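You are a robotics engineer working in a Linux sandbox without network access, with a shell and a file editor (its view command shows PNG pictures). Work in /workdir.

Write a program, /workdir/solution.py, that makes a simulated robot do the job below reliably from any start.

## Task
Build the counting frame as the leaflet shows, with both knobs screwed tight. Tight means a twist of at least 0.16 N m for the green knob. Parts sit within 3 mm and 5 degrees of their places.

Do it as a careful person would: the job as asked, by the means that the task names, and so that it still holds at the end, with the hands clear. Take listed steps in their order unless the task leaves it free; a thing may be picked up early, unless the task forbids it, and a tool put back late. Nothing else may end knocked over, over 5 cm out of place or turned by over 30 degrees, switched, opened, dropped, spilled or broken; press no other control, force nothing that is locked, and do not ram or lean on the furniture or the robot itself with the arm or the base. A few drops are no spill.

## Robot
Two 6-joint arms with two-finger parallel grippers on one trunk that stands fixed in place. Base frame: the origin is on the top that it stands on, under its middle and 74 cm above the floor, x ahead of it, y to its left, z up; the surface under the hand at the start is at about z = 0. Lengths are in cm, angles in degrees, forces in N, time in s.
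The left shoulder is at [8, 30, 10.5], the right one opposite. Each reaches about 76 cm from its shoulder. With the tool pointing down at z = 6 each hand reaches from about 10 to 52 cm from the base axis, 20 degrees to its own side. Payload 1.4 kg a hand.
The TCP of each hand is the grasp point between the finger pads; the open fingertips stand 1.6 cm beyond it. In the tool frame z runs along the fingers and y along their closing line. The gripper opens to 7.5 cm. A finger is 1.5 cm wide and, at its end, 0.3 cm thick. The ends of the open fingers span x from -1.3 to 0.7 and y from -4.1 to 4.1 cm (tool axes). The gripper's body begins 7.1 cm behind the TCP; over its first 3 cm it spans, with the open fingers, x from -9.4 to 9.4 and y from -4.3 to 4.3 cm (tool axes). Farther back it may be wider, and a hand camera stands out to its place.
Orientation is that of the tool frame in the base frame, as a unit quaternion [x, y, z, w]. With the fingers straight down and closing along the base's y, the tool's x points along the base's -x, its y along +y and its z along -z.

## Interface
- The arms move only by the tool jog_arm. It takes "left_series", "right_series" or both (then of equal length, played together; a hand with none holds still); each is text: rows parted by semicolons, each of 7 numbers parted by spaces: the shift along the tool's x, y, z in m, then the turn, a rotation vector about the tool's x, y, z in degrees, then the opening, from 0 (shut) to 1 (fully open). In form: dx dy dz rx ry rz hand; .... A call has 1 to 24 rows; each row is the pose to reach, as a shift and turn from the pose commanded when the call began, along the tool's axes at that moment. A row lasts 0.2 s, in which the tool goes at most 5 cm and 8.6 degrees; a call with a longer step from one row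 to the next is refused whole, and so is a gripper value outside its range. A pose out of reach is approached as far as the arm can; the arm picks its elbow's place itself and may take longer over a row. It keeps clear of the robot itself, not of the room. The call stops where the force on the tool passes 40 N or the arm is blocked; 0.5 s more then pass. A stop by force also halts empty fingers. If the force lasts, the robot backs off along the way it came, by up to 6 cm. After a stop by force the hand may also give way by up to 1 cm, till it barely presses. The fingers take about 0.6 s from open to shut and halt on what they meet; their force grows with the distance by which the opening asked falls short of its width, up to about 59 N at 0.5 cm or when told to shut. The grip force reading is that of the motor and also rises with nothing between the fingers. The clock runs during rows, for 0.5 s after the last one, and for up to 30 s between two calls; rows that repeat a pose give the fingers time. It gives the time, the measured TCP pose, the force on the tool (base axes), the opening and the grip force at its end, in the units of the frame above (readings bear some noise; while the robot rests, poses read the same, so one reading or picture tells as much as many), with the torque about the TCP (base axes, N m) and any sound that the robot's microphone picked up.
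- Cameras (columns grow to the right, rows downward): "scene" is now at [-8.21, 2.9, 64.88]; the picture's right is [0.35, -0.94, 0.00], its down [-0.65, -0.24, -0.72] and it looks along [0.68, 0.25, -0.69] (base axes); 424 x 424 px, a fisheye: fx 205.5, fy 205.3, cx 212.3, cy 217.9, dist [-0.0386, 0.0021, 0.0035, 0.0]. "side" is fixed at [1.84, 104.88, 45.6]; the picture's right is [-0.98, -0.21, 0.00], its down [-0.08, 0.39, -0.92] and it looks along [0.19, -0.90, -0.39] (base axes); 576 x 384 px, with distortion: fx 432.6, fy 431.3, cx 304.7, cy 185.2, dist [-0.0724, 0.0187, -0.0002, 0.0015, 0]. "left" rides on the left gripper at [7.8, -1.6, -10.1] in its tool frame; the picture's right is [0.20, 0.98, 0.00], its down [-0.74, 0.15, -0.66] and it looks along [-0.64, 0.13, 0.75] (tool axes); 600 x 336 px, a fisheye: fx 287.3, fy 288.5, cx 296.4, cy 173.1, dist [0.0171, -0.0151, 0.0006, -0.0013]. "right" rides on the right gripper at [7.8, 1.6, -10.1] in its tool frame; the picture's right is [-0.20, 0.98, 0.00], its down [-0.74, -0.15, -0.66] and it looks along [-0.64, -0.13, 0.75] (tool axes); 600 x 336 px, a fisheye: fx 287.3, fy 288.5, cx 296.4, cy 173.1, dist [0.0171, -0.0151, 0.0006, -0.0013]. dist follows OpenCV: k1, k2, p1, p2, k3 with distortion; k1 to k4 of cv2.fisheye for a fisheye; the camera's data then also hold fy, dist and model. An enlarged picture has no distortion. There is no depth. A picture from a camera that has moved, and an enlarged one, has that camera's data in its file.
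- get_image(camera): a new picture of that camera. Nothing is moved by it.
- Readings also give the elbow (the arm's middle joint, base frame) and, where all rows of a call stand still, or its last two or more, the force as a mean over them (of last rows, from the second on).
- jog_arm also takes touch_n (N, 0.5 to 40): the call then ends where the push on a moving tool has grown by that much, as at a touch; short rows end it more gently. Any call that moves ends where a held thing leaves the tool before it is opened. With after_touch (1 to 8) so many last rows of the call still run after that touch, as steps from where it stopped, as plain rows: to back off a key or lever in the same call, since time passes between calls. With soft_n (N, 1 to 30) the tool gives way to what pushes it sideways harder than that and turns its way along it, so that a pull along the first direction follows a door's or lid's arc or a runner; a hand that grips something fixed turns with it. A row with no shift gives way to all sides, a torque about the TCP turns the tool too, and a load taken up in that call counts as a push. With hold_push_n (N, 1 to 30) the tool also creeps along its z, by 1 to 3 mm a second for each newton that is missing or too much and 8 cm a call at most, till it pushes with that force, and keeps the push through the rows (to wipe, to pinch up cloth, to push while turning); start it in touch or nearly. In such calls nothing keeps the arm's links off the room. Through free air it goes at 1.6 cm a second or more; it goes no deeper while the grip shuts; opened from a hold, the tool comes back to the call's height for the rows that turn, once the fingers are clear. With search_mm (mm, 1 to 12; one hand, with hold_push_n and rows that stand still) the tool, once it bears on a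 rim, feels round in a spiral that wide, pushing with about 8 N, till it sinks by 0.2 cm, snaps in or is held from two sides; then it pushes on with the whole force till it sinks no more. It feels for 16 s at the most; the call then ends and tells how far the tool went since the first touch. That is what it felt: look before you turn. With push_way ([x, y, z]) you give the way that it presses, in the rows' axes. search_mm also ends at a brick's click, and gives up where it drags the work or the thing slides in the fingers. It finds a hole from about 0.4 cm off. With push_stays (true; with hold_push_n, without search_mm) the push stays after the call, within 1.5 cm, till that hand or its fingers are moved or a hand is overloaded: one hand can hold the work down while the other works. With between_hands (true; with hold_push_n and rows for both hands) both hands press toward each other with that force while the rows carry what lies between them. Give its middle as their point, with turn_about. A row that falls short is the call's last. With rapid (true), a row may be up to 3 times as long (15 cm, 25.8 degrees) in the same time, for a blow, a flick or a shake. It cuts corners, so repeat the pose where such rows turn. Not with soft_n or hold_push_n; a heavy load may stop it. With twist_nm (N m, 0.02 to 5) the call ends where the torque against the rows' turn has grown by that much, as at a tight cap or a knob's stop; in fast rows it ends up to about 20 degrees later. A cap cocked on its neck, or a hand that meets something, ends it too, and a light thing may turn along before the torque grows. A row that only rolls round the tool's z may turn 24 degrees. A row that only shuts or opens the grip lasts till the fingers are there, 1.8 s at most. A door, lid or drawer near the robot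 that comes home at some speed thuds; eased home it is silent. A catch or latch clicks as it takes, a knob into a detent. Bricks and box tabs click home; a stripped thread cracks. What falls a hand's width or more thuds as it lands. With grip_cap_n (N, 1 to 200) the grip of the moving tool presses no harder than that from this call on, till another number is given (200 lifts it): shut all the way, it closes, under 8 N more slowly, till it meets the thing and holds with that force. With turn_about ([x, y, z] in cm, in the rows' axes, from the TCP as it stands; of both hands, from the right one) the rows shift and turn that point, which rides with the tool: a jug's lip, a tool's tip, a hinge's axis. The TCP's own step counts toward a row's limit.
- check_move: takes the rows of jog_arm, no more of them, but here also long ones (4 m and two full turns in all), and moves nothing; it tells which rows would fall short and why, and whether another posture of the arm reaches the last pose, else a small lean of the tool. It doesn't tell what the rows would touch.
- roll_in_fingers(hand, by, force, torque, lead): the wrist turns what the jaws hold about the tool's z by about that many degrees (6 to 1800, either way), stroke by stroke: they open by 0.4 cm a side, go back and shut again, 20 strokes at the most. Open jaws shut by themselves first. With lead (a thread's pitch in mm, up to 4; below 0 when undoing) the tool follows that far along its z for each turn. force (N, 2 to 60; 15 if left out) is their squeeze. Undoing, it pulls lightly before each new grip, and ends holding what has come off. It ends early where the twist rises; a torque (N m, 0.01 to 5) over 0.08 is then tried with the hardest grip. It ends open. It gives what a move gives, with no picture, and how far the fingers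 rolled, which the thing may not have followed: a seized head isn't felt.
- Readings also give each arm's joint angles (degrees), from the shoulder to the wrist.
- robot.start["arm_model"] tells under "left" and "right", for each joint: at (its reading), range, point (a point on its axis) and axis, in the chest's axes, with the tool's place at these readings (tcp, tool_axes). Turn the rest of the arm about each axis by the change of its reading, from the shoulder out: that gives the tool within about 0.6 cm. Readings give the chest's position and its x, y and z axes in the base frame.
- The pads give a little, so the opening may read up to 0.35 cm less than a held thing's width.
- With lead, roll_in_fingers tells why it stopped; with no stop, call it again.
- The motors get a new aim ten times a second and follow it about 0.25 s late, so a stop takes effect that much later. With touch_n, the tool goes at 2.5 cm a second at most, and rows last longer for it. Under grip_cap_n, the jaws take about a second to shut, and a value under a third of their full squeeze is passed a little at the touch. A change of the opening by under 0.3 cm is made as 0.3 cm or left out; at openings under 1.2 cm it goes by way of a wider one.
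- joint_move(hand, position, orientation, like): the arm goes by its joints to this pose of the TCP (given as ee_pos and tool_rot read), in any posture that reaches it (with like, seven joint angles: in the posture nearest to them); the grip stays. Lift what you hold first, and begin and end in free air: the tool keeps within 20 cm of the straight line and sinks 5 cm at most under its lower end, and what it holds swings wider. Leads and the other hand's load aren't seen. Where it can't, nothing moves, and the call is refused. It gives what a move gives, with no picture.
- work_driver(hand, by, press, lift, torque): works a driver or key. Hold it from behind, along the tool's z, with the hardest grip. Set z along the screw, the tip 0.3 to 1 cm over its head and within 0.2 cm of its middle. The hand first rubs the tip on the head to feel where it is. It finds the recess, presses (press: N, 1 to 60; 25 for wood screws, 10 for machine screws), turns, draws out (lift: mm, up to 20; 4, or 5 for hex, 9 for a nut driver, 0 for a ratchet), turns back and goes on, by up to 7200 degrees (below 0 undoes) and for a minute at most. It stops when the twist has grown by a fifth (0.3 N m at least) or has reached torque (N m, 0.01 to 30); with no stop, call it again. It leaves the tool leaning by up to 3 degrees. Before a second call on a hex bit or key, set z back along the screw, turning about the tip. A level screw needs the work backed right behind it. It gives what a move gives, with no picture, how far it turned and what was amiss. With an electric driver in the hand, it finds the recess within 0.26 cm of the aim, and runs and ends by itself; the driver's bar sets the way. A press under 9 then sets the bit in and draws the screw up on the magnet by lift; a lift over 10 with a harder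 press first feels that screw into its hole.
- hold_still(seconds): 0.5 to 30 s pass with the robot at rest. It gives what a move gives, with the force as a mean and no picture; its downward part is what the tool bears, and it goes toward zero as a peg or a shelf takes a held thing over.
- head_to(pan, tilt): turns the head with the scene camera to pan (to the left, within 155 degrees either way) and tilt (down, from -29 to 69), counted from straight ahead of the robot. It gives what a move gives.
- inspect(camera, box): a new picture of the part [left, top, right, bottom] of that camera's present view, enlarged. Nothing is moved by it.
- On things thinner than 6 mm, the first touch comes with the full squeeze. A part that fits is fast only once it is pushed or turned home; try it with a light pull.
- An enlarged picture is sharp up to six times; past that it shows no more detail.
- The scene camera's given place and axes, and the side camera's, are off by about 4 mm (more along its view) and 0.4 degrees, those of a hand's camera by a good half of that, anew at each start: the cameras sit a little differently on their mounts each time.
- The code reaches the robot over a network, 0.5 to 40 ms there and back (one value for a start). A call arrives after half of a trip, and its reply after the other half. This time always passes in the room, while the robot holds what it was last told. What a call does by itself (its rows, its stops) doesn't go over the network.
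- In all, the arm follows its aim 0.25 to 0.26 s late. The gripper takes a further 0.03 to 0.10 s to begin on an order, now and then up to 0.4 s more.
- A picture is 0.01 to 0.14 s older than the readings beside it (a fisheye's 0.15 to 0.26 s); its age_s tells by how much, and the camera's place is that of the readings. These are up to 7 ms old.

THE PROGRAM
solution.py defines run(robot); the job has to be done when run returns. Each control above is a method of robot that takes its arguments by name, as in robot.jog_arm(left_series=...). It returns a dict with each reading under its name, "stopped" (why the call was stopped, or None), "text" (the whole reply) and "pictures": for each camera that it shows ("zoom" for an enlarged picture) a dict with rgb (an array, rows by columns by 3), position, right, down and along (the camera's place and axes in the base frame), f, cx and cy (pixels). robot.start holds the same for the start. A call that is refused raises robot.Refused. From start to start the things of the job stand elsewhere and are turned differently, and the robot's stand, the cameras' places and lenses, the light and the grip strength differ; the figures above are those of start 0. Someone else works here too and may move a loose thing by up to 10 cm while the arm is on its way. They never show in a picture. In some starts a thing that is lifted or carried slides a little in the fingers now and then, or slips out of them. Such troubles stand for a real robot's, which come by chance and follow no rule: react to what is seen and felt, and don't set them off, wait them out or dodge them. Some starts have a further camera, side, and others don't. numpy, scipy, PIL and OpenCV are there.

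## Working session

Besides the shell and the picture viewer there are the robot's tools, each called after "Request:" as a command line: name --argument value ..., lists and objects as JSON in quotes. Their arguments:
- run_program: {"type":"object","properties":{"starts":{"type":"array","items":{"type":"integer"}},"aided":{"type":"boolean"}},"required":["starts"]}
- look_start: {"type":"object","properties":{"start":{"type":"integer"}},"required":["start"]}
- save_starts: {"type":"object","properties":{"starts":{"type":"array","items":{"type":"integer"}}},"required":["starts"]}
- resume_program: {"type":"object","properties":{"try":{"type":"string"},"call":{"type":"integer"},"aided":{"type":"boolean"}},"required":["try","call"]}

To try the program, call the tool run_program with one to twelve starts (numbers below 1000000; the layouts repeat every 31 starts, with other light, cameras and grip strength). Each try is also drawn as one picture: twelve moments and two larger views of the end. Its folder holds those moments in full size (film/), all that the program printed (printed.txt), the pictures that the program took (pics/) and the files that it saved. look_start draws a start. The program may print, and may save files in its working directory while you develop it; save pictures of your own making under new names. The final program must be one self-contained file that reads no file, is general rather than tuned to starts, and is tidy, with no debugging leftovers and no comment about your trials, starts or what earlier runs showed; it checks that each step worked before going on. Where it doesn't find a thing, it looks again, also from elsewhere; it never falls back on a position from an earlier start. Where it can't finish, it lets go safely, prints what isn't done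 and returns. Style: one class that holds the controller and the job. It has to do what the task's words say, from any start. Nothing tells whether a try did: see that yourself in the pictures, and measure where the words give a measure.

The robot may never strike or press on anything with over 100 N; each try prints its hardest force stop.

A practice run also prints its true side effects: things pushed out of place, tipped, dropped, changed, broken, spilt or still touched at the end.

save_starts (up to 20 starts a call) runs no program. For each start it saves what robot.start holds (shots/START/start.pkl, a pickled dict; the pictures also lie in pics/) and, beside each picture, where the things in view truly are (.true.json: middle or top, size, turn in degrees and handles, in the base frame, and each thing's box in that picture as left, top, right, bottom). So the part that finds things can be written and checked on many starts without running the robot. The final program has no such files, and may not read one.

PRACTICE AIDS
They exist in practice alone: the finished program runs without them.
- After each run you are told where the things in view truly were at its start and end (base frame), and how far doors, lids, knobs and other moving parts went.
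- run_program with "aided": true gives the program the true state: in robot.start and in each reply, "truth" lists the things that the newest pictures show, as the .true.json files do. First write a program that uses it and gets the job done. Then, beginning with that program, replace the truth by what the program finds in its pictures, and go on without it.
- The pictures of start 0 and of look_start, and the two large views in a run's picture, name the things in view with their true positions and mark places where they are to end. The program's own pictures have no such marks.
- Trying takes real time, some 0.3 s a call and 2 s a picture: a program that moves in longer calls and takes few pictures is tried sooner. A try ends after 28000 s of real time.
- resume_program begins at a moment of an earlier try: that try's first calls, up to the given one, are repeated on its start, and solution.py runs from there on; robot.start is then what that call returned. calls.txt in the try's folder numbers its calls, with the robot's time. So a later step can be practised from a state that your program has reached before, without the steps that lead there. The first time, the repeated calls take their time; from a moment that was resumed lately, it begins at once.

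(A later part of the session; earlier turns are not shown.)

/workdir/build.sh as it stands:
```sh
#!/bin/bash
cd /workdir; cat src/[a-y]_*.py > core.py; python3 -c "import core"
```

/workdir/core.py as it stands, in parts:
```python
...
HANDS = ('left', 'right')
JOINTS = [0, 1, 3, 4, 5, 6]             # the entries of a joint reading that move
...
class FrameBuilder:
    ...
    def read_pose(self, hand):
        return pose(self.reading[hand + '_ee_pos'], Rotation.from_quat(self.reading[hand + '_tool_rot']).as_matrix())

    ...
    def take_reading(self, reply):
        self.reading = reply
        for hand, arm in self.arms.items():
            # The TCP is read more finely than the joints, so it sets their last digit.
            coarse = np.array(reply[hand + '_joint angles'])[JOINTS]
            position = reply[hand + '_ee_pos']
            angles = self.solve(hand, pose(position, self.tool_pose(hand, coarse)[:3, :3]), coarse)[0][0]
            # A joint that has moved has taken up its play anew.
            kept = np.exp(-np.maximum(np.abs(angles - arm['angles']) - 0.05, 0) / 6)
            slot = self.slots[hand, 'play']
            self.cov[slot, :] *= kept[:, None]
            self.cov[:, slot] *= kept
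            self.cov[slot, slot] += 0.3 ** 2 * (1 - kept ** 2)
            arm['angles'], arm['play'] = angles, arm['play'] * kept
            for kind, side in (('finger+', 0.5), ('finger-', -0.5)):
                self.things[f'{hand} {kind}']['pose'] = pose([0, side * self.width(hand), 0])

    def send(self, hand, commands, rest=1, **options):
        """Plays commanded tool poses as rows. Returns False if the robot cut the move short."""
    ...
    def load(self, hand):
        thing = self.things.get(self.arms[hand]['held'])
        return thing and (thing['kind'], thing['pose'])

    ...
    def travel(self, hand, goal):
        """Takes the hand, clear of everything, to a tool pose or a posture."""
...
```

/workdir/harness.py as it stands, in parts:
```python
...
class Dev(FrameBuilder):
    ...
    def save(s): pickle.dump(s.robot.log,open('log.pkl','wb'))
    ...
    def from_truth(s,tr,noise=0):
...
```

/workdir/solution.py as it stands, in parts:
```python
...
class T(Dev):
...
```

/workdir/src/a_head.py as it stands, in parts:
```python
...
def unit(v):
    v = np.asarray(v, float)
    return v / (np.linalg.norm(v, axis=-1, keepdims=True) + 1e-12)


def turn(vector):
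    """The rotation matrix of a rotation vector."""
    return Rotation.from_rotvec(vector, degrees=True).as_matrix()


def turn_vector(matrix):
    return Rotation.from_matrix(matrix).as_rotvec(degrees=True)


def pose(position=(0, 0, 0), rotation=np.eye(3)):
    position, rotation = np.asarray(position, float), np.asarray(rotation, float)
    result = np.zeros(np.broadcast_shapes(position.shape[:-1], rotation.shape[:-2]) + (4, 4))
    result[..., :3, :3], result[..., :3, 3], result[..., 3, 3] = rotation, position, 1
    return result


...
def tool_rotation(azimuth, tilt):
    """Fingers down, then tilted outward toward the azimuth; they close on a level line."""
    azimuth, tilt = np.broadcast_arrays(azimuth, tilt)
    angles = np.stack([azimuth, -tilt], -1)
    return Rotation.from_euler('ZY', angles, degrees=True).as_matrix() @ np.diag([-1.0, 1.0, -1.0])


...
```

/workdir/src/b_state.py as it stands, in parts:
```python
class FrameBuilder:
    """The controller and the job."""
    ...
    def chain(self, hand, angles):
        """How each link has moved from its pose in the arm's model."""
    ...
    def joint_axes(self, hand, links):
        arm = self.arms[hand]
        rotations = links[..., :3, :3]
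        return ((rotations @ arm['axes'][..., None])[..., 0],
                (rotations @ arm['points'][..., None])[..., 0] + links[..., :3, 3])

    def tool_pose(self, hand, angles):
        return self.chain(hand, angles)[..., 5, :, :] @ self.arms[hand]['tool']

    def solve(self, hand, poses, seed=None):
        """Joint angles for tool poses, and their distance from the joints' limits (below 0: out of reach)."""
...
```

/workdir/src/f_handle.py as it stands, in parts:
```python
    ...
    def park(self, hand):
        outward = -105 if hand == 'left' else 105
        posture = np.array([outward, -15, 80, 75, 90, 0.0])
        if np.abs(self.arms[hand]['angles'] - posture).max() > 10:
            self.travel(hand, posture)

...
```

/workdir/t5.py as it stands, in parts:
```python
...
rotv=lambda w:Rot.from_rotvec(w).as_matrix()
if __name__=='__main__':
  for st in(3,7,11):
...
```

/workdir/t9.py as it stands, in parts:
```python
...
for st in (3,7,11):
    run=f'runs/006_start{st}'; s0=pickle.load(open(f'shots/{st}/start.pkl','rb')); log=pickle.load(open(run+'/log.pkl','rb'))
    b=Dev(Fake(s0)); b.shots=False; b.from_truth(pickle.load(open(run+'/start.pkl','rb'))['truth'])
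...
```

View /tmp/a.png

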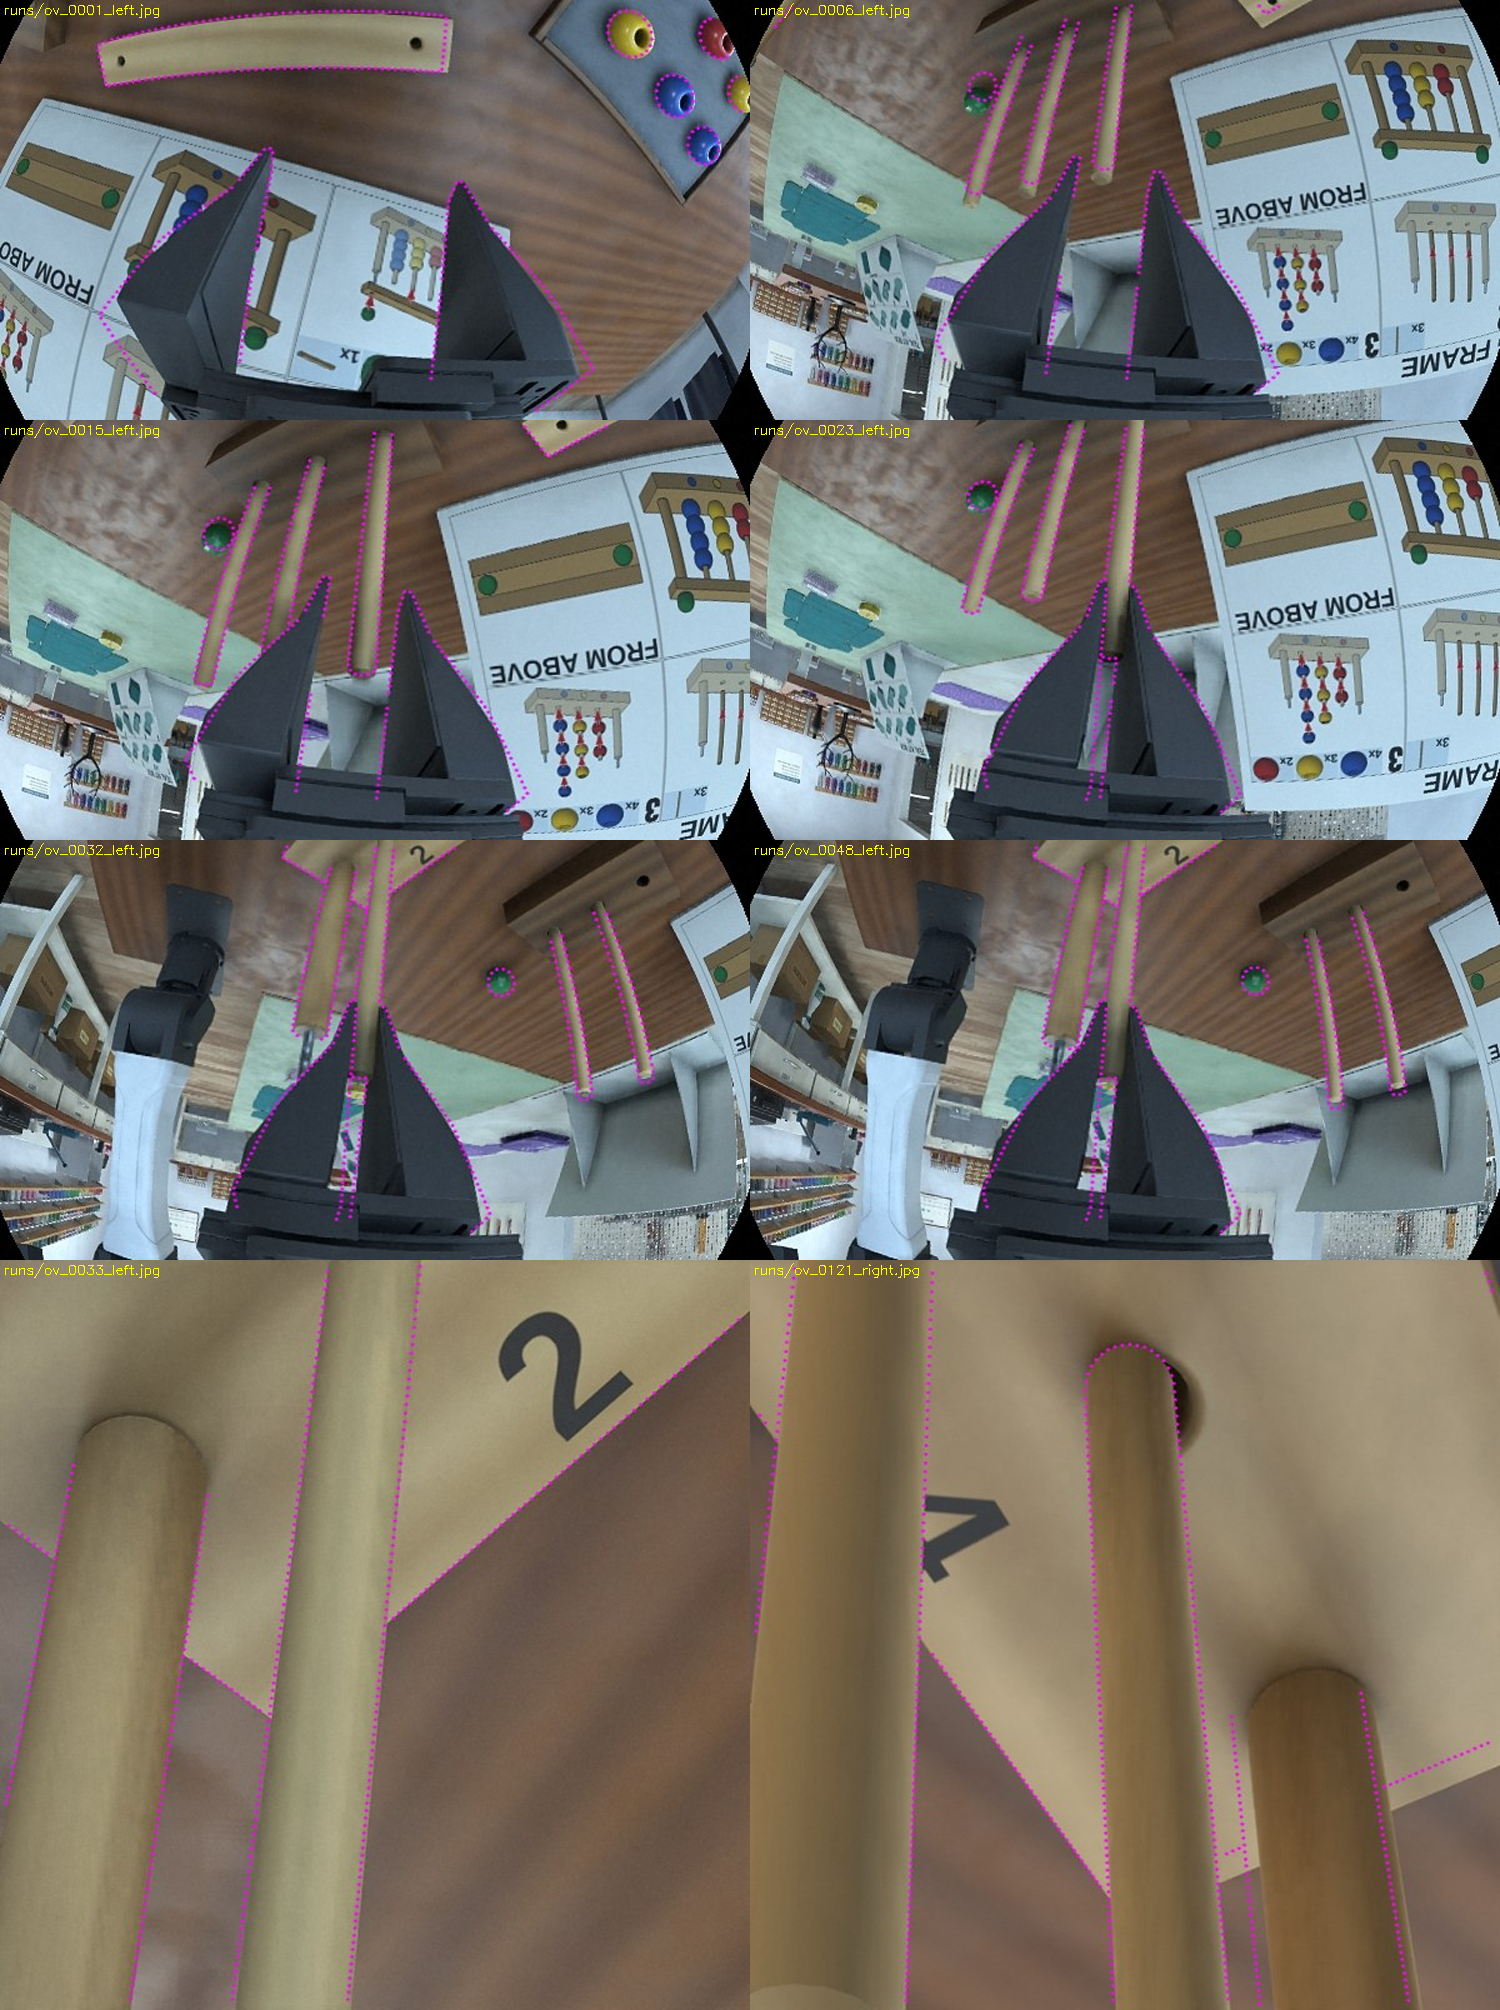

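```bash
cd /workdir; cat > ana.py <<'E'
from harness import *
class Fake:
    class Refused(Exception): pass
    def __init__(s,st): s.start=st
def replay(run,st):
    s0=pickle.load(open(f'shots/{st%31}/start.pkl','rb')); log=pickle.load(open(run+'/log.pkl','rb'))
    b=FrameBuilder(Fake(s0)); out=[]
    for n,name,k,r in log:
        if name!='jog_arm': continue
        for h in HANDS:
            if h+'_series' in k:
                arm=b.arms[h]; rows=np.array([[float(x) for x in row.split()] for row in k[h+'_series'].split(';')])
                cmds=arm['command']@pose(rows[:,:3]*100,turn(rows[:,3:6])); q0=arm['angles'].copy()
                c0=b.solve(h,arm['command'],q0)[0][0]
                b.take_reading(r); arm['command']=cmds[-1] if not r['stopped'] else b.read_pose(h)
                qc=b.solve(h,cmds[-1],arm['angles'])[0][0]
                out.append(dict(n=n,h=h,q0=q0,q=arm['angles'].copy(),c0=c0,c=qc,rows=len(rows),raw=np.array(r[h+'_joint angles'])[JOINTS],fk=b.tool_pose(h,np.array(r[h+'_joint angles'])[JOINTS]),rp=b.read_pose(h)))
    return out
if __name__=='__main__':
    o=replay(sys.argv[1],int(sys.argv[2]))
    for x in o[int(sys.argv[3]):int(sys.argv[4])]:
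        print('%3d %s %2d'%(x['n'],x['h'][0],x['rows']),'dc',' '.join('%6.2f'%v for v in x['c']-x['c0']),'| dq',' '.join('%6.2f'%v for v in x['q']-x['q0']),'| c-q',' '.join('%5.2f'%v for v in x['c']-x['q']))
    print('fk-read',np.abs([x['fk'][:3,3]-x['rp'][:3,3] for x in o]).max(0),np.mean([turn_vector(x['fk'][:3,:3].T@x['rp'][:3,:3]) for x in o if x['h']=='left'],0))
E
python3 ana.py runs/009_start0 0 0 62
```

```text
  3 r 24 dc  96.50 -42.95   1.96  -7.07   1.29  -1.43 | dq  95.94 -43.41   1.53  -5.92   1.76  -2.34 | c-q  0.57  0.38  0.53 -1.26 -0.47  0.86
  4 r  5 dc   8.44   2.67   5.18  -1.19  -0.62   1.45 | dq   8.42   2.54   4.97  -1.40  -0.52   1.69 | c-q  0.59  0.50  0.75 -1.04 -0.57  0.62
  5 l 14 dc  44.82 -13.22  -1.02 -15.91   3.34  -5.59 | dq  44.31 -11.94  -1.65 -15.11   2.74  -4.80 | c-q  0.51 -1.24  0.58 -0.75  0.70 -0.75
  7 l  5 dc   0.51   3.07   3.60  -5.22   0.01   2.26 | dq   0.54   0.70   3.40  -5.01  -0.03   0.55 | c-q  0.48  1.13  0.77 -0.97  0.74  0.96
  9 l  7 dc   0.21   0.95   3.36  -5.56   0.03  -2.25 | dq   0.11   0.86   3.43  -5.59   0.06  -0.68 | c-q  0.58  1.23  0.71 -0.93  0.72 -0.61
 10 l  2 dc   0.12   0.72   0.31  -0.00  -0.00  -0.00 | dq   0.12   0.58   0.60  -0.38   0.01   0.01 | c-q  0.58  1.37  0.41 -0.55  0.71 -0.62
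 11 l  2 dc  -0.00   0.32  -1.58   1.83  -0.00  -0.00 | dq  -0.01   0.64   0.02   0.44  -0.00  -0.11 | c-q  0.59  1.05 -1.19  0.84  0.71 -0.52
 12 l  2 dc  -0.00  -1.75  -0.38  -0.00  -0.00   1.46 | dq   0.01  -0.04  -0.36   0.21   0.00   0.11 | c-q  0.58 -0.66 -1.21  0.63  0.71  0.83
 13 l  2 dc  -0.00  -0.28  -0.22  -0.00  -0.00  -0.00 | dq   0.13   0.13  -0.32   0.19   0.21   0.03 | c-q  0.45 -1.08 -1.11  0.44  0.49  0.81
 14 l  2 dc  -0.81  -0.29  -0.09  -0.00  -0.00  -0.00 | dq  -0.28  -0.08  -0.06  -0.06   0.01   0.02 | c-q -0.08 -1.29 -1.13  0.50  0.48  0.79
 16 l  2 dc  -0.60  -0.97   2.04  -1.47  -1.37  -0.00 | dq  -0.11  -0.68  -0.01  -0.01  -0.20   0.09 | c-q -0.57 -1.58  0.91 -0.96 -0.68  0.69
 17 l  2 dc  -0.17  -0.28   0.31  -0.33  -0.00  -0.00 | dq  -0.14  -0.14   0.28  -0.24  -0.02  -0.03 | c-q -0.60 -1.72  0.95 -1.05 -0.66  0.73
 18 l  2 dc  -0.04  -0.09  -1.60  -0.00  -0.00  -0.00 | dq  -0.19  -0.27   0.05  -0.08   0.00   0.01 | c-q -0.44 -1.54 -0.70 -0.97 -0.67  0.72
 19 l  2 dc   0.91   1.92  -0.03   0.00  -0.00  -0.00 | dq   0.25   0.15  -0.04  -0.31  -0.17   0.05 | c-q  0.22  0.23 -0.69 -0.66 -0.50  0.68
 20 l  2 dc  -0.70   0.00  -0.00   1.59  -0.00  -0.00 | dq  -0.27  -0.02   0.06   0.06  -0.23  -0.06 | c-q -0.22  0.25 -0.75  0.87 -0.26  0.73
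 21 l  1 dc   0.00  -0.01   0.01  -0.01   0.00   0.00 | dq   0.03   0.03  -0.08   0.15  -0.03   0.11 | c-q -0.25  0.21 -0.67  0.72 -0.23  0.62
 22 l  8 dc  -0.07   1.43  -8.80   7.50  -0.27   0.06 | dq  -0.08   0.33  -8.09   7.25  -0.14  -0.17 | c-q -0.23  1.31 -1.38  0.97 -0.35  0.85
 24 l 15 dc  28.18  -8.72  11.54  -3.70  -1.32  -5.04 | dq  27.58  -6.62   8.95  -0.23  -1.21  -3.32 | c-q  0.37 -0.79  1.22 -2.51 -0.46 -0.87
 26 l  3 dc  -0.92   1.41  -3.19  -0.75  -0.85   1.86 | dq  -0.37   0.01  -0.61  -2.60  -0.78   0.13 | c-q -0.17  0.61 -1.36 -0.66 -0.52  0.86
 27 l  2 dc   0.69   0.25  -0.40   1.68  -0.00  -0.00 | dq   0.33   0.04  -0.39   0.15   0.01   0.22 | c-q  0.18  0.82 -1.37  0.87 -0.54  0.64
 28 l  2 dc  -0.65   0.06   2.19  -0.00   0.00  -0.00 | dq  -0.16  -0.12   0.26  -0.05   0.02   0.13 | c-q -0.30  1.01  0.55  0.91 -0.56  0.51
 29 l  2 dc   0.66   0.15   0.00  -0.00  -0.00  -1.45 | dq   0.20   0.02  -0.03   0.12  -0.15  -0.18 | c-q  0.16  1.14  0.58  0.80 -0.40 -0.75
 30 l  2 dc  -0.71   0.21  -1.26  -0.00  -0.00  -0.00 | dq  -0.32   0.21  -0.05   0.14   0.04  -0.13 | c-q -0.23  1.14 -0.63  0.66 -0.45 -0.62
 31 l  2 dc   0.66   0.09  -0.17  -0.00   0.00   0.00 | dq   0.30   0.05  -0.11   0.06  -0.00  -0.00 | c-q  0.14  1.18 -0.69  0.60 -0.44 -0.62
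 34 l  2 dc  -0.83   0.52  -0.97   0.60  -0.33  -0.00 | dq  -0.32   0.52  -0.37   0.35  -0.21  -0.02 | c-q -0.37  1.18 -1.29  0.86 -0.56 -0.60
 35 l  2 dc  -0.00  -1.58  -0.38  -0.00  -0.00   0.00 | dq  -0.07  -0.08  -0.92   0.30  -0.03  -0.06 | c-q -0.31 -0.32 -0.75  0.56 -0.53 -0.54
 36 l  2 dc   0.67   0.69   1.59  -0.00   0.00  -0.00 | dq   0.31   0.06   0.34   0.10  -0.09   0.01 | c-q  0.05  0.31  0.50  0.45 -0.43 -0.55
 37 l  2 dc  -0.67   0.13  -1.29  -0.00  -0.00  -0.00 | dq  -0.28  -0.05   0.10  -0.14   0.01   0.02 | c-q -0.34  0.50 -0.89  0.60 -0.44 -0.57
 38 l  2 dc   0.00   0.10  -0.16  -0.00   0.00   0.00 | dq   0.00   0.01  -0.03   0.02   0.00   0.00 | c-q -0.34  0.59 -1.02  0.57 -0.44 -0.57
 43 l  4 dc  -0.01  -1.13   3.99  -3.15   0.03   1.47 | dq   0.05  -0.09   1.74  -1.05   0.12   0.24 | c-q -0.40 -0.45  1.24 -1.53 -0.54  0.66
 44 l  4 dc  -0.13  -0.21   1.85  -1.36  -0.20  -1.71 | dq  -0.00  -1.16   1.61  -1.15  -0.10  -0.10 | c-q -0.52  0.50  1.47 -1.74 -0.64 -0.94
 45 l  7 dc   0.00   0.59   1.73  -1.35   0.00  -0.00 | dq  -0.05  -0.58   0.95  -0.77  -0.13  -0.04 | c-q -0.47  1.67  2.26 -2.32 -0.51 -0.90
 46 l  9 dc  -0.00  -0.12   1.61  -1.37   1.31  -0.00 | dq   0.04  -1.08   1.52  -1.14   0.22   0.03 | c-q -0.51  2.63  2.35 -2.54  0.58 -0.93
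 47 l 10 dc  -0.00  -0.04   1.35  -1.12  -1.29   0.00 | dq  -0.04  -0.46   1.08  -2.12  -0.42  -0.03 | c-q -0.47  3.04  2.62 -1.53 -0.29 -0.90
 49 l  1 dc  -0.00   0.00  -0.00   0.00   0.00  -0.00 | dq  -0.01   2.41   2.21  -0.72  -0.00  -0.21 | c-q -0.47  0.63  0.40 -0.81 -0.29 -0.70
 50 l  5 dc  -0.23  -3.06  -5.10   7.65  -0.46  -0.38 | dq  -0.31  -1.21  -3.66   6.07  -0.20  -0.21 | c-q -0.38 -1.22 -1.04  0.77 -0.55 -0.86
 52 l 13 dc -24.05  14.09 -22.99   7.06  -3.12  -6.90 | dq -24.21  11.52 -22.80   8.69  -3.21  -7.11 | c-q -0.22  1.35 -1.24 -0.86 -0.46 -0.65
 54 l  6 dc   1.12   1.61   5.96  -5.05   1.50   1.65 | dq   0.48   1.34   4.55  -5.40   0.44   0.17 | c-q  0.42  1.62  0.17 -0.50  0.59  0.83
 56 l  8 dc   0.73   1.66   2.93  -4.66   0.14   0.34 | dq   0.61   1.53   3.03  -4.86   0.31   0.51 | c-q  0.54  1.75  0.06 -0.29  0.43  0.66
 57 l  2 dc   0.14   1.42  -1.39   1.63   0.00  -0.00 | dq   0.13   1.66   0.14   0.10  -0.09   0.03 | c-q  0.56  1.52 -1.47  1.24  0.52  0.63
 58 l  2 dc   0.00  -1.99  -0.89   0.61  -0.00   0.00 | dq   0.07   0.02  -1.06   0.94   0.09   0.08 | c-q  0.48 -0.49 -1.30  0.90  0.43  0.55
 59 l  2 dc  -0.87  -0.24   2.05  -1.87  -0.00  -0.00 | dq  -0.24  -0.08   0.20  -0.32   0.08  -0.04 | c-q -0.14 -0.65  0.55 -0.64  0.35  0.59
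 60 l  2 dc   0.66  -0.15  -1.20  -0.00  -0.00  -0.00 | dq   0.26   0.01  -0.11  -0.10   0.03   0.05 | c-q  0.26 -0.81 -0.54 -0.54  0.32  0.54
 61 l  2 dc  -0.71  -0.23   1.31   0.00  -1.09  -1.44 | dq  -0.29  -0.08   0.14  -0.06  -0.20  -0.09 | c-q -0.16 -0.96  0.63 -0.48 -0.57 -0.80
 63 l  2 dc   0.00  -0.53   0.26  -0.00   0.00   0.00 | dq  -0.00  -0.09   0.09  -0.09  -0.05  -0.29 | c-q -0.15 -1.40  0.81 -0.39 -0.52 -0.52
 64 l  2 dc   0.00  -0.31  -1.46   1.35   0.00   0.00 | dq  -0.05   0.16  -0.30   0.64   0.03   0.15 | c-q -0.11 -1.87 -0.35  0.32 -0.55 -0.66
 65 l  2 dc   0.45  -0.47   1.18  -1.26   0.00   0.00 | dq   0.27  -0.53   0.22  -0.20   0.04   0.06 | c-q  0.07 -1.81  0.61 -0.74 -0.58 -0.73
 66 l  2 dc  -0.62   2.19  -1.31  -0.00   0.00   0.00 | dq  -0.28  -0.08   0.24  -0.25  -0.14  -0.17 | c-q -0.27  0.46 -0.93 -0.49 -0.44 -0.56
 67 l  1 dc   0.00   0.00  -0.00   0.00   0.00  -0.00 | dq   0.01   0.13  -0.21   0.18   0.00   0.01 | c-q -0.28  0.33 -0.72 -0.67 -0.45 -0.57
 68 l  8 dc  -0.03   1.88  -9.80   9.39  -0.13  -0.16 | dq  -0.11   0.94  -9.45   7.91  -0.10  -0.11 | c-q -0.21  1.26 -1.07  0.81 -0.48 -0.62
 70 l 11 dc  18.36 -24.31  31.06  -7.50   1.63   2.82 | dq  17.68 -21.94  29.02  -5.78   0.69   1.58 | c-q  0.47 -1.11  0.96 -0.90  0.46  0.62
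 72 l  2 dc   0.30  -0.42   0.98  -1.77  -1.48   0.36 | dq   0.28  -0.75   1.01  -1.46  -0.21   0.09 | c-q  0.49 -0.78  0.93 -1.21 -0.81  0.89
 73 l  2 dc   0.11  -0.24  -1.61   0.00  -0.00  -0.00 | dq   0.04  -0.01  -0.06  -0.33  -0.28   0.03 | c-q  0.56 -1.02 -0.62 -0.88 -0.53  0.86
 74 l  2 dc  -0.94  -0.46   1.51   0.00  -0.00  -0.00 | dq  -0.27  -0.47   0.42  -0.25   0.01   0.12 | c-q -0.11 -1.00  0.47 -0.63 -0.55  0.74
 75 l  2 dc   0.62   1.33  -1.29   1.61   0.00  -0.00 | dq   0.25   0.02   0.02   0.36  -0.13  -0.05 | c-q  0.27  0.31 -0.84  0.62 -0.42  0.78
 76 l  2 dc  -0.68   0.07  -0.25  -0.00   0.00   0.00 | dq  -0.27  -0.06   0.06  -0.00   0.01   0.12 | c-q -0.14  0.43 -1.15  0.63 -0.43  0.66
 77 l  2 dc   0.62   0.13  -0.31   0.00   0.00   0.00 | dq   0.23   0.15  -0.52   0.18  -0.04  -0.06 | c-q  0.25  0.41 -0.95  0.45 -0.40  0.72
 80 l  2 dc   0.00  -0.97   2.02  -1.82   0.00   0.00 | dq   0.08  -0.19   0.29  -0.50   0.14   0.07 | c-q  0.17 -0.38  0.79 -0.87 -0.54  0.65
 82 l  4 dc   0.09  -0.35   2.14  -1.86   1.24  -1.57 | dq   0.08  -0.06   2.28  -2.02   0.29  -0.22 | c-q  0.18 -0.67  0.65 -0.70  0.42 -0.70
 83 l  3 dc  -0.71  -0.18   1.68  -1.26  -1.28   1.69 | dq  -0.19   0.00   1.40  -1.20  -0.10   0.31 | c-q -0.34 -0.85  0.93 -0.77 -0.77  0.69
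 84 l  3 dc   0.90  -0.15   1.58  -1.32   0.00  -1.71 | dq   0.30  -0.09   1.67  -1.59   0.00  -0.30 | c-q  0.25 -0.91  0.83 -0.50 -0.76 -0.73
 85 l  3 dc  -0.91  -0.12   1.54  -1.31  -0.00   1.69 | dq  -0.30  -0.72   1.13  -0.81  -0.00   0.20 | c-q -0.35 -0.31  1.23 -1.01 -0.76  0.76
fk-read [0.05 0.06 0.08] [-0.01  0.   -0.01]
```

View /workdir/runs/009_start0/sc_130.jpg

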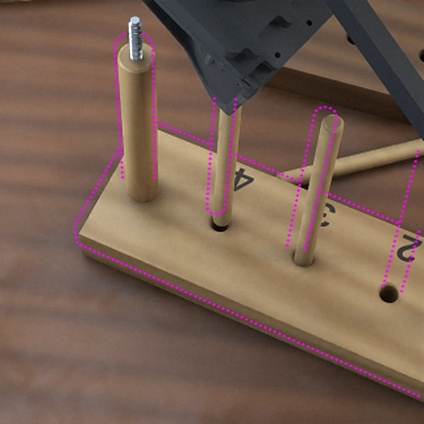

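```bash
cd /workdir; sed -i "s/outward = -105 if hand == 'left' else 105/outward = -105/" src/f_handle.py; ./build.sh
cat > solution.py <<'E'
import sys; sys.path.insert(0,'/workdir')
from harness import *
def run(robot):
    d=Dev(robot); d.from_truth(robot.start['truth']); h='left'; arm=d.arms[h]
    d.travel(h,pose([32,58,22],tool_rotation(50,35)))
    q=arm['angles'].copy(); out=[]
    for j in range(6):
        A=[1.2,2.4,2.0,1.8,1.4,1.6][j]
        for v in A*np.r_[-1,np.linspace(-1,1,11)[1:],np.linspace(1,-1,11)[1:],0.45]:
            c=q.copy(); c[j]+=v
            d.send(h,[d.tool_pose(h,c)]); p=d.robot.get_image(camera=h)['pictures'][h]
            out.append((j,v,arm['angles'].copy(),p))
    pickle.dump((q,out),open('bl.pkl','wb')); d.save()
E
```

```text
(no output)
```

Request:
run_program --starts '[3,7]' --aided true

```text
start 3: the program ran to its end; ended at 126 s after 265 calls; force stops 0; side effects: none; picture: runs/010_start3/film.png
truly, at the start (base frame, cm): counting frame base middle [29.0, -3.1, 9.3], turned -96.0 degrees; wooden rod middle [34.9, -23.3, 8.5], turned -111.0 degrees; wooden rod middle [33.2, -27.5, 8.5], turned -111.0 degrees; wooden rod middle [32.0, -32.0, 8.5], turned -112.0 degrees; red wooden bead middle [32.4, 29.9, 1.8], turned -107.0 degrees; red wooden bead middle [24.5, 25.6, 1.8], turned -107.0 degrees; yellow wooden bead middle [28.2, 37.8, 1.8], turned -107.0 degrees; yellow wooden bead middle [36.7, 21.9, 1.8], turned -107.0 degrees; yellow wooden bead middle [34.3, 36.0, 1.8], turned -107.0 degrees; blue wooden bead middle [26.3, 31.7, 1.8], turned -107.0 degrees; blue wooden bead middle [30.6, 23.7, 1.8], turned -107.0 degrees; blue wooden bead middle [40.4, 34.1, 1.8], turned -107.0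 degrees; blue wooden bead middle [38.6, 28.0, 1.8], turned -107.0 degrees; top rail middle [41.5, -2.8, 0.9], turned -88.0 degrees; green knob middle [10.9, -14.1, 1.2], turned 178.0 degrees; green knob middle [45.0, -36.3, 1.2], turned 166.0 degrees
truly, at the end (base frame, cm): counting frame base middle [29.0, -3.1, 9.3], turned -96.0 degrees; wooden rod middle [34.9, -23.3, 8.5], turned -111.0 degrees; wooden rod middle [33.2, -27.5, 8.5], turned -111.0 degrees; wooden rod middle [32.0, -32.0, 8.5], turned -112.0 degrees; red wooden bead middle [32.4, 29.9, 1.8], turned -107.0 degrees; red wooden bead middle [24.5, 25.6, 1.8], turned -107.0 degrees; yellow wooden bead middle [28.2, 37.8, 1.8], turned -107.0 degrees; yellow wooden bead middle [36.7, 21.9, 1.8], turned -107.0 degrees; yellow wooden bead middle [34.3, 36.0, 1.8], turned -107.0 degrees; blue wooden bead middle [26.3, 31.7, 1.8], turned -107.0 degrees; blue wooden bead middle [30.6, 23.7, 1.8], turned -107.0 degrees; blue wooden bead middle [40.4, 34.1, 1.8], turned -107.0 degrees; blue wooden bead middle [38.6, 28.0, 1.8], turned -107.0 degrees; top rail middle [41.5, -2.8, 0.9], turned -88.0 degrees; green knob middle [10.9, -14.1, 1.2], turned 178.0 degrees; green knob middle [45.0, -36.3, 1.2], turned 166.0 degrees

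start 7: the program ran to its end; ended at 126 s after 265 calls; force stops 0; side effects: none; picture: runs/010_start7/film.png
truly, at the start (base frame, cm): counting frame base middle [27.3, -3.6, 9.3], turned -90.0 degrees; wooden rod middle [33.8, -31.7, 8.5], turned -92.0 degrees; wooden rod middle [33.6, -36.2, 8.5], turned -92.0 degrees; wooden rod middle [33.5, -40.7, 8.5], turned -92.0 degrees; red wooden bead middle [30.3, 26.0, 1.8], turned -127.0 degrees; red wooden bead middle [21.3, 24.7, 1.8], turned -127.0 degrees; yellow wooden bead middle [29.0, 35.0, 1.8], turned -127.0 degrees; yellow wooden bead middle [31.6, 17.1, 1.8], turned -127.0 degrees; yellow wooden bead middle [34.1, 31.2, 1.8], turned -127.0 degrees; blue wooden bead middle [25.1, 29.9, 1.8], turned -127.0 degrees; blue wooden bead middle [26.5, 20.9, 1.8], turned -127.0 degrees; blue wooden bead middle [39.2, 27.4, 1.8], turned -127.0 degrees; blue wooden bead middle [35.4, 22.2, 1.8], turned -127.0 degrees; top rail middle [40.1, -2.9, 0.9], turned 111.0 degrees; green knob middle [16.7, -25.8, 1.2], turned 67.0 degrees; green knob middle [15.9, -2.1, 1.2], turned 67.0 degrees
truly, at the end (base frame, cm): counting frame base middle [27.3, -3.6, 9.3], turned -90.0 degrees; wooden rod middle [33.8, -31.7, 8.5], turned -92.0 degrees; wooden rod middle [33.6, -36.2, 8.5], turned -92.0 degrees; wooden rod middle [33.5, -40.7, 8.5], turned -92.0 degrees; red wooden bead middle [30.3, 26.0, 1.8], turned -127.0 degrees; red wooden bead middle [21.3, 24.7, 1.8], turned -127.0 degrees; yellow wooden bead middle [29.0, 35.0, 1.8], turned -127.0 degrees; yellow wooden bead middle [31.6, 17.1, 1.8], turned -127.0 degrees; yellow wooden bead middle [34.1, 31.2, 1.8], turned -127.0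 degrees; blue wooden bead middle [25.1, 29.9, 1.8], turned -127.0 degrees; blue wooden bead middle [26.5, 20.9, 1.8], turned -127.0 degrees; blue wooden bead middle [39.2, 27.4, 1.8], turned -127.0 degrees; blue wooden bead middle [35.4, 22.2, 1.8], turned -127.0 degrees; top rail middle [40.1, -2.9, 0.9], turned 111.0 degrees; green knob middle [16.7, -25.8, 1.2], turned 67.0 degrees; green knob middle [15.9, -2.1, 1.2], turned 67.0 degrees
```

```bash
cd /workdir; cat > t10.py <<'E'
from harness import *
from ana import Fake
def rays(p,px):
    K=np.array([[p['f'],0,p['cx']],[0,p['fy'],p['cy']],[0,0,1]]); u=cv2.fisheye.undistortPoints(px.reshape(-1,1,2).astype(np.float64),K,np.array(p['dist'],float))[:,0]
    return unit(np.c_[u,np.ones(len(u))])
canvas=np.full((640,1500,3),255,np.uint8)
for row,st in enumerate((3,7)):
    q,out=pickle.load(open(f'runs/010_start{st}/bl.pkl','rb'))
    for j in range(6):
        o=[x for x in out if x[0]==j]; p0=o[0][3]; g0=cv2.cvtColor(p0['rgb'],cv2.COLOR_RGB2GRAY)
        R0=np.array([p0['right'],p0['down'],p0['along']]).T
        pts=cv2.goodFeaturesToTrack(g0,500,0.01,6)[:,0]; r0=rays(p0,pts); w=r0@R0.T
        keep=(w[:,2]>-0.3)&(np.abs(pts[:,0]-300)<270); pts=pts[keep]; r0=r0[keep]
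        res=[]
        b=FrameBuilder(Fake(pickle.load(open(f'shots/{st}/start.pkl','rb')))); axes=b.joint_axes('left',b.chain('left',q))[0]
        for _,v,a,p in o:
            g=cv2.cvtColor(p['rgb'],cv2.COLOR_RGB2GRAY); p1,ok,_=cv2.calcOpticalFlowPyrLK(g0,g,pts,None,winSize=(15,15),maxLevel=3)
            r1=rays(p,p1); Rg=np.array([p['right'],p['down'],p['along']]).T
            e=np.cross(r1@Rg.T,r0@R0.T); res0=np.degrees(np.linalg.norm(e,axis=1)); m=(ok[:,0]>0)&(res0<0.8)&((np.linalg.norm(p1-pts,axis=1)>0.3)|(np.abs(a-o[0][2]).max()<0.1))
            if m.sum()<10: m=ok[:,0]>0
            for it in range(3):
                rot=Rotation.align_vectors((r0@R0.T)[m],(r1@Rg.T)[m])[0]; e=np.degrees(np.linalg.norm(rot.apply(r1@Rg.T)-r0@R0.T,axis=1)); m&=e<np.percentile(e[m],80)
            res.append((v,a[j]-q[j],rot.as_rotvec(degrees=True)@axes[j]))
        res=np.array(res); print(st,j,'c-q',' '.join('%.2f'%x for x in res[:,0]-res[:,1])); print('    true-read',' '.join('%.2f'%x for x in res[:,2]))
        c=np.array([125+250*j,160+320*row])
        for col,y in (((0,0,255),res[:,1]),((255,0,0),res[:,1]+res[:,2])):
            cv2.polylines(canvas,[np.int32(c+np.c_[res[:,0]*48,-y*90])],False,col,1,cv2.LINE_AA)
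cv2.imwrite('/tmp/a.png',canvas)
E
python3 t10.py
```

```text
3 0 c-q -0.49 -0.26 -0.11 -0.03 0.15 0.34 0.48 0.56 0.50 0.57 0.35 0.12 -0.03 -0.10 -0.26 -0.47 -0.59 -0.40 -0.44 -0.40 -0.43 0.40
    true-read -0.00 -0.00 -0.10 -0.25 -0.31 -0.37 -0.35 -0.37 -0.29 -0.31 -0.19 -0.20 -0.13 0.04 0.09 0.12 0.17 0.07 0.04 0.01 -0.02 -0.32
3 1 c-q -1.02 -0.55 -0.06 0.30 0.87 1.06 1.16 0.58 0.77 1.11 0.96 0.49 0.01 -0.38 -0.88 -1.35 -0.74 -1.11 -0.99 -1.19 -0.74 1.15
    true-read -0.00 -0.09 -0.15 -0.21 -0.15 -0.22 -0.13 -0.02 -0.06 0.05 0.14 0.12 0.20 0.24 0.27 0.24 0.19 0.12 0.67 -0.13 0.16 -0.06
3 2 c-q -1.10 -0.65 -0.27 0.13 0.45 0.57 0.47 0.59 0.88 1.11 0.80 0.42 0.09 -0.30 -0.80 -1.06 -0.69 -1.02 -0.70 -1.04 -0.54 0.94
    true-read -0.00 -0.01 -0.04 -0.03 -0.08 -0.20 -0.02 0.00 -0.01 -0.08 0.09 0.11 0.14 0.10 0.13 0.17 0.04 0.05 -0.15 -0.07 -0.17 -0.18
3 3 c-q -0.95 -0.59 -0.21 0.13 0.51 0.88 0.88 0.51 0.38 0.41 0.60 0.41 -0.12 -0.34 -0.72 -0.84 -1.23 -1.52 -0.95 -1.15 -1.13 1.03
    true-read -0.00 -0.20 -0.14 -0.12 -0.18 -0.15 -0.19 -0.19 -0.27 -0.36 -0.18 -0.19 -0.16 -0.20 -0.17 0.00 -0.19 -0.15 -0.15 -0.21 -0.13 -0.41
3 4 c-q -0.99 -0.62 -0.44 -0.11 0.15 0.33 0.51 0.91 0.56 0.81 0.50 0.35 0.08 -0.24 -0.36 -0.47 -0.75 -0.93 -1.23 -0.69 -0.88 0.61
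    true-read -0.00 -0.08 -0.09 -0.13 -0.20 -0.21 -0.29 -0.32 -0.31 -0.35 -0.30 -0.24 -0.20 -0.16 -0.13 -0.09 -0.04 -0.06 -0.01 -0.07 -0.05 -0.30
3 5 c-q -1.02 -0.63 -0.32 0.00 0.31 0.53 0.74 0.67 0.99 0.94 0.96 0.51 0.26 -0.06 -0.35 -0.56 -0.88 -0.69 -1.01 -0.96 -1.12 0.81
    true-read 0.00 -0.11 -0.12 -0.13 -0.24 -0.20 -0.37 -0.43 -0.37 -0.43 -0.49 -0.28 -0.31 -0.29 -0.20 -0.18 -0.19 -0.14 -0.16 -0.01 -0.08 -0.37
7 0 c-q -0.25 -0.06 -0.02 0.14 0.43 0.23 0.37 0.53 0.60 0.36 0.42 0.18 0.11 -0.09 -0.19 -0.46 -0.45 -0.37 -0.40 -0.41 -0.37 0.48
    true-read -0.00 -0.01 -0.21 -0.28 -0.34 -0.26 -0.28 -0.26 -0.32 -0.20 -0.18 -0.19 -0.06 0.09 0.15 0.15 0.14 0.08 0.07 0.05 0.03 -0.31
7 1 c-q -1.17 -0.68 -0.21 0.19 0.73 1.04 1.00 0.92 0.91 1.26 1.25 0.66 0.20 -0.26 -0.66 -1.13 -1.42 -1.20 -0.86 -0.91 -0.91 0.53
    true-read 0.00 -0.17 -0.20 -0.17 -0.17 -0.23 -0.57 -0.17 -0.08 -0.02 -0.07 0.05 0.08 0.09 0.10 0.13 0.19 0.07 -0.04 -0.02 -0.09 -0.13
7 2 c-q -1.13 -0.87 -0.31 0.06 0.36 -0.27 0.10 0.35 0.73 0.57 0.74 0.35 -0.03 -0.36 -0.87 -1.19 -1.42 -0.74 -1.05 -1.34 -0.77 0.08
    true-read 0.00 -0.14 -0.16 -0.09 -0.17 -0.08 -0.10 -0.12 -0.14 -0.10 -0.05 -0.06 -0.01 -0.00 -0.02 0.03 -0.01 -0.12 -0.13 -0.15 -0.21 -0.15
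7 3 c-q -1.13 -0.68 -0.17 0.17 0.50 0.72 1.20 1.10 1.34 1.21 1.12 0.62 0.38 -0.01 -0.39 -0.38 -0.91 -1.27 -0.74 -1.11 -0.76 0.96
    true-read 0.00 -0.02 -0.14 -0.14 -0.15 -0.17 -0.17 -0.25 -0.22 -0.28 -0.35 -0.27 -0.26 -0.24 -0.24 -0.19 -0.21 -0.23 -0.18 -0.19 -0.09 -0.46
7 4 c-q -0.80 -0.47 -0.20 -0.07 0.25 0.55 0.72 0.85 0.75 1.02 0.87 0.48 0.34 0.17 -0.24 -0.38 -0.52 -0.72 -0.90 -1.19 -0.73 1.02
    true-read -0.00 -0.13 -0.16 -0.25 -0.26 -0.38 -0.40 -0.45 -0.45 -0.40 -0.41 -0.35 -0.29 -0.28 -0.22 -0.14 -0.15 -0.06 -0.06 -0.06 -0.13 -0.42
7 5 c-q -0.72 -0.35 -0.03 0.38 0.69 0.83 0.79 1.04 1.07 1.01 1.00 0.56 0.43 0.05 -0.27 -0.48 -0.72 -0.98 -0.70 -0.95 -0.67 1.02
    true-read -0.00 -0.23 -0.24 -0.17 -0.17 -0.28 -0.30 -0.32 -0.35 -0.40 -0.42 -0.40 -0.33 -0.35 -0.34 -0.33 -0.19 -0.26 -0.20 -0.21 -0.15 -0.40
```

View /tmp/a.png

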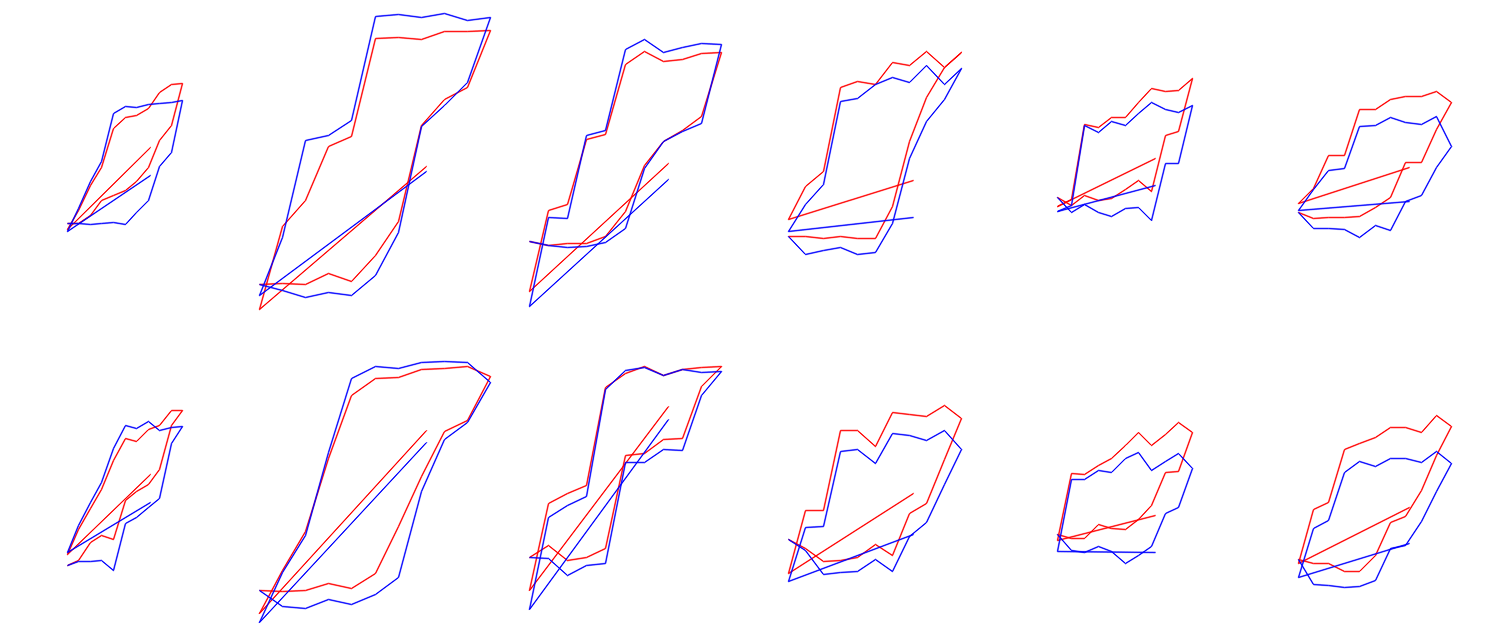

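```bash
cd /workdir; cat > solution.py <<'E'
import sys; sys.path.insert(0,'/workdir')
from harness import *
def run(robot):
    d=Dev(robot); d.from_truth(robot.start['truth']); h='left'; arm=d.arms[h]
    d.travel(h,pose([28,52,19],tool_rotation(45,25)))
    q=arm['angles'].copy(); rng=np.random.default_rng(1); F=np.array([.45,1.0,.85,.85,.7,.8])
    profiles={'step':[-2.0,-2.0,-2,1,1],'ramp':[-2,-2,-2,0,.5,1,1],'over':[-2,-2,-2,1,1,1,0,0],'dither':[a*(-1)**(i//2) for i,a in enumerate(np.linspace(2.2,0.6,20))]+[0],
      'dither1':[a*(-1)**i for i,a in enumerate(np.linspace(3.5,0.8,16))]+[0],'big':[-4,-4,-4,-1.5,1,1]}
    for name,prof in profiles.items():
        E=[]
        for k in range(14):
            t=q+rng.uniform(-.4,.4,6)
            d.send(h,d.tool_pose(h,t+np.outer(prof,F)),0); E.append(arm['angles']-t)
        print(name,'mean',np.mean(E,0),'std',np.std(E,0))
    # single joints, pulses of one row
    for j in (2,3,4):
      for amp in (1.4,1.8,2.2,2.6):
        E=[]
        for k in range(8):
            a=arm['angles'].copy(); w=(-1)**(k//2); c=a.copy(); c[j]+=w*amp*F[j]
            d.send(h,d.tool_pose(h,np.array([a,c,a])),0); E.append((arm['angles']-a)*w)
        E=np.array(E); print('pulse',j,amp,E[:,j],'others rms',np.sqrt((np.delete(E,j,1)**2).mean(0)))
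    d.save()
E
```

```text
(no output)
```

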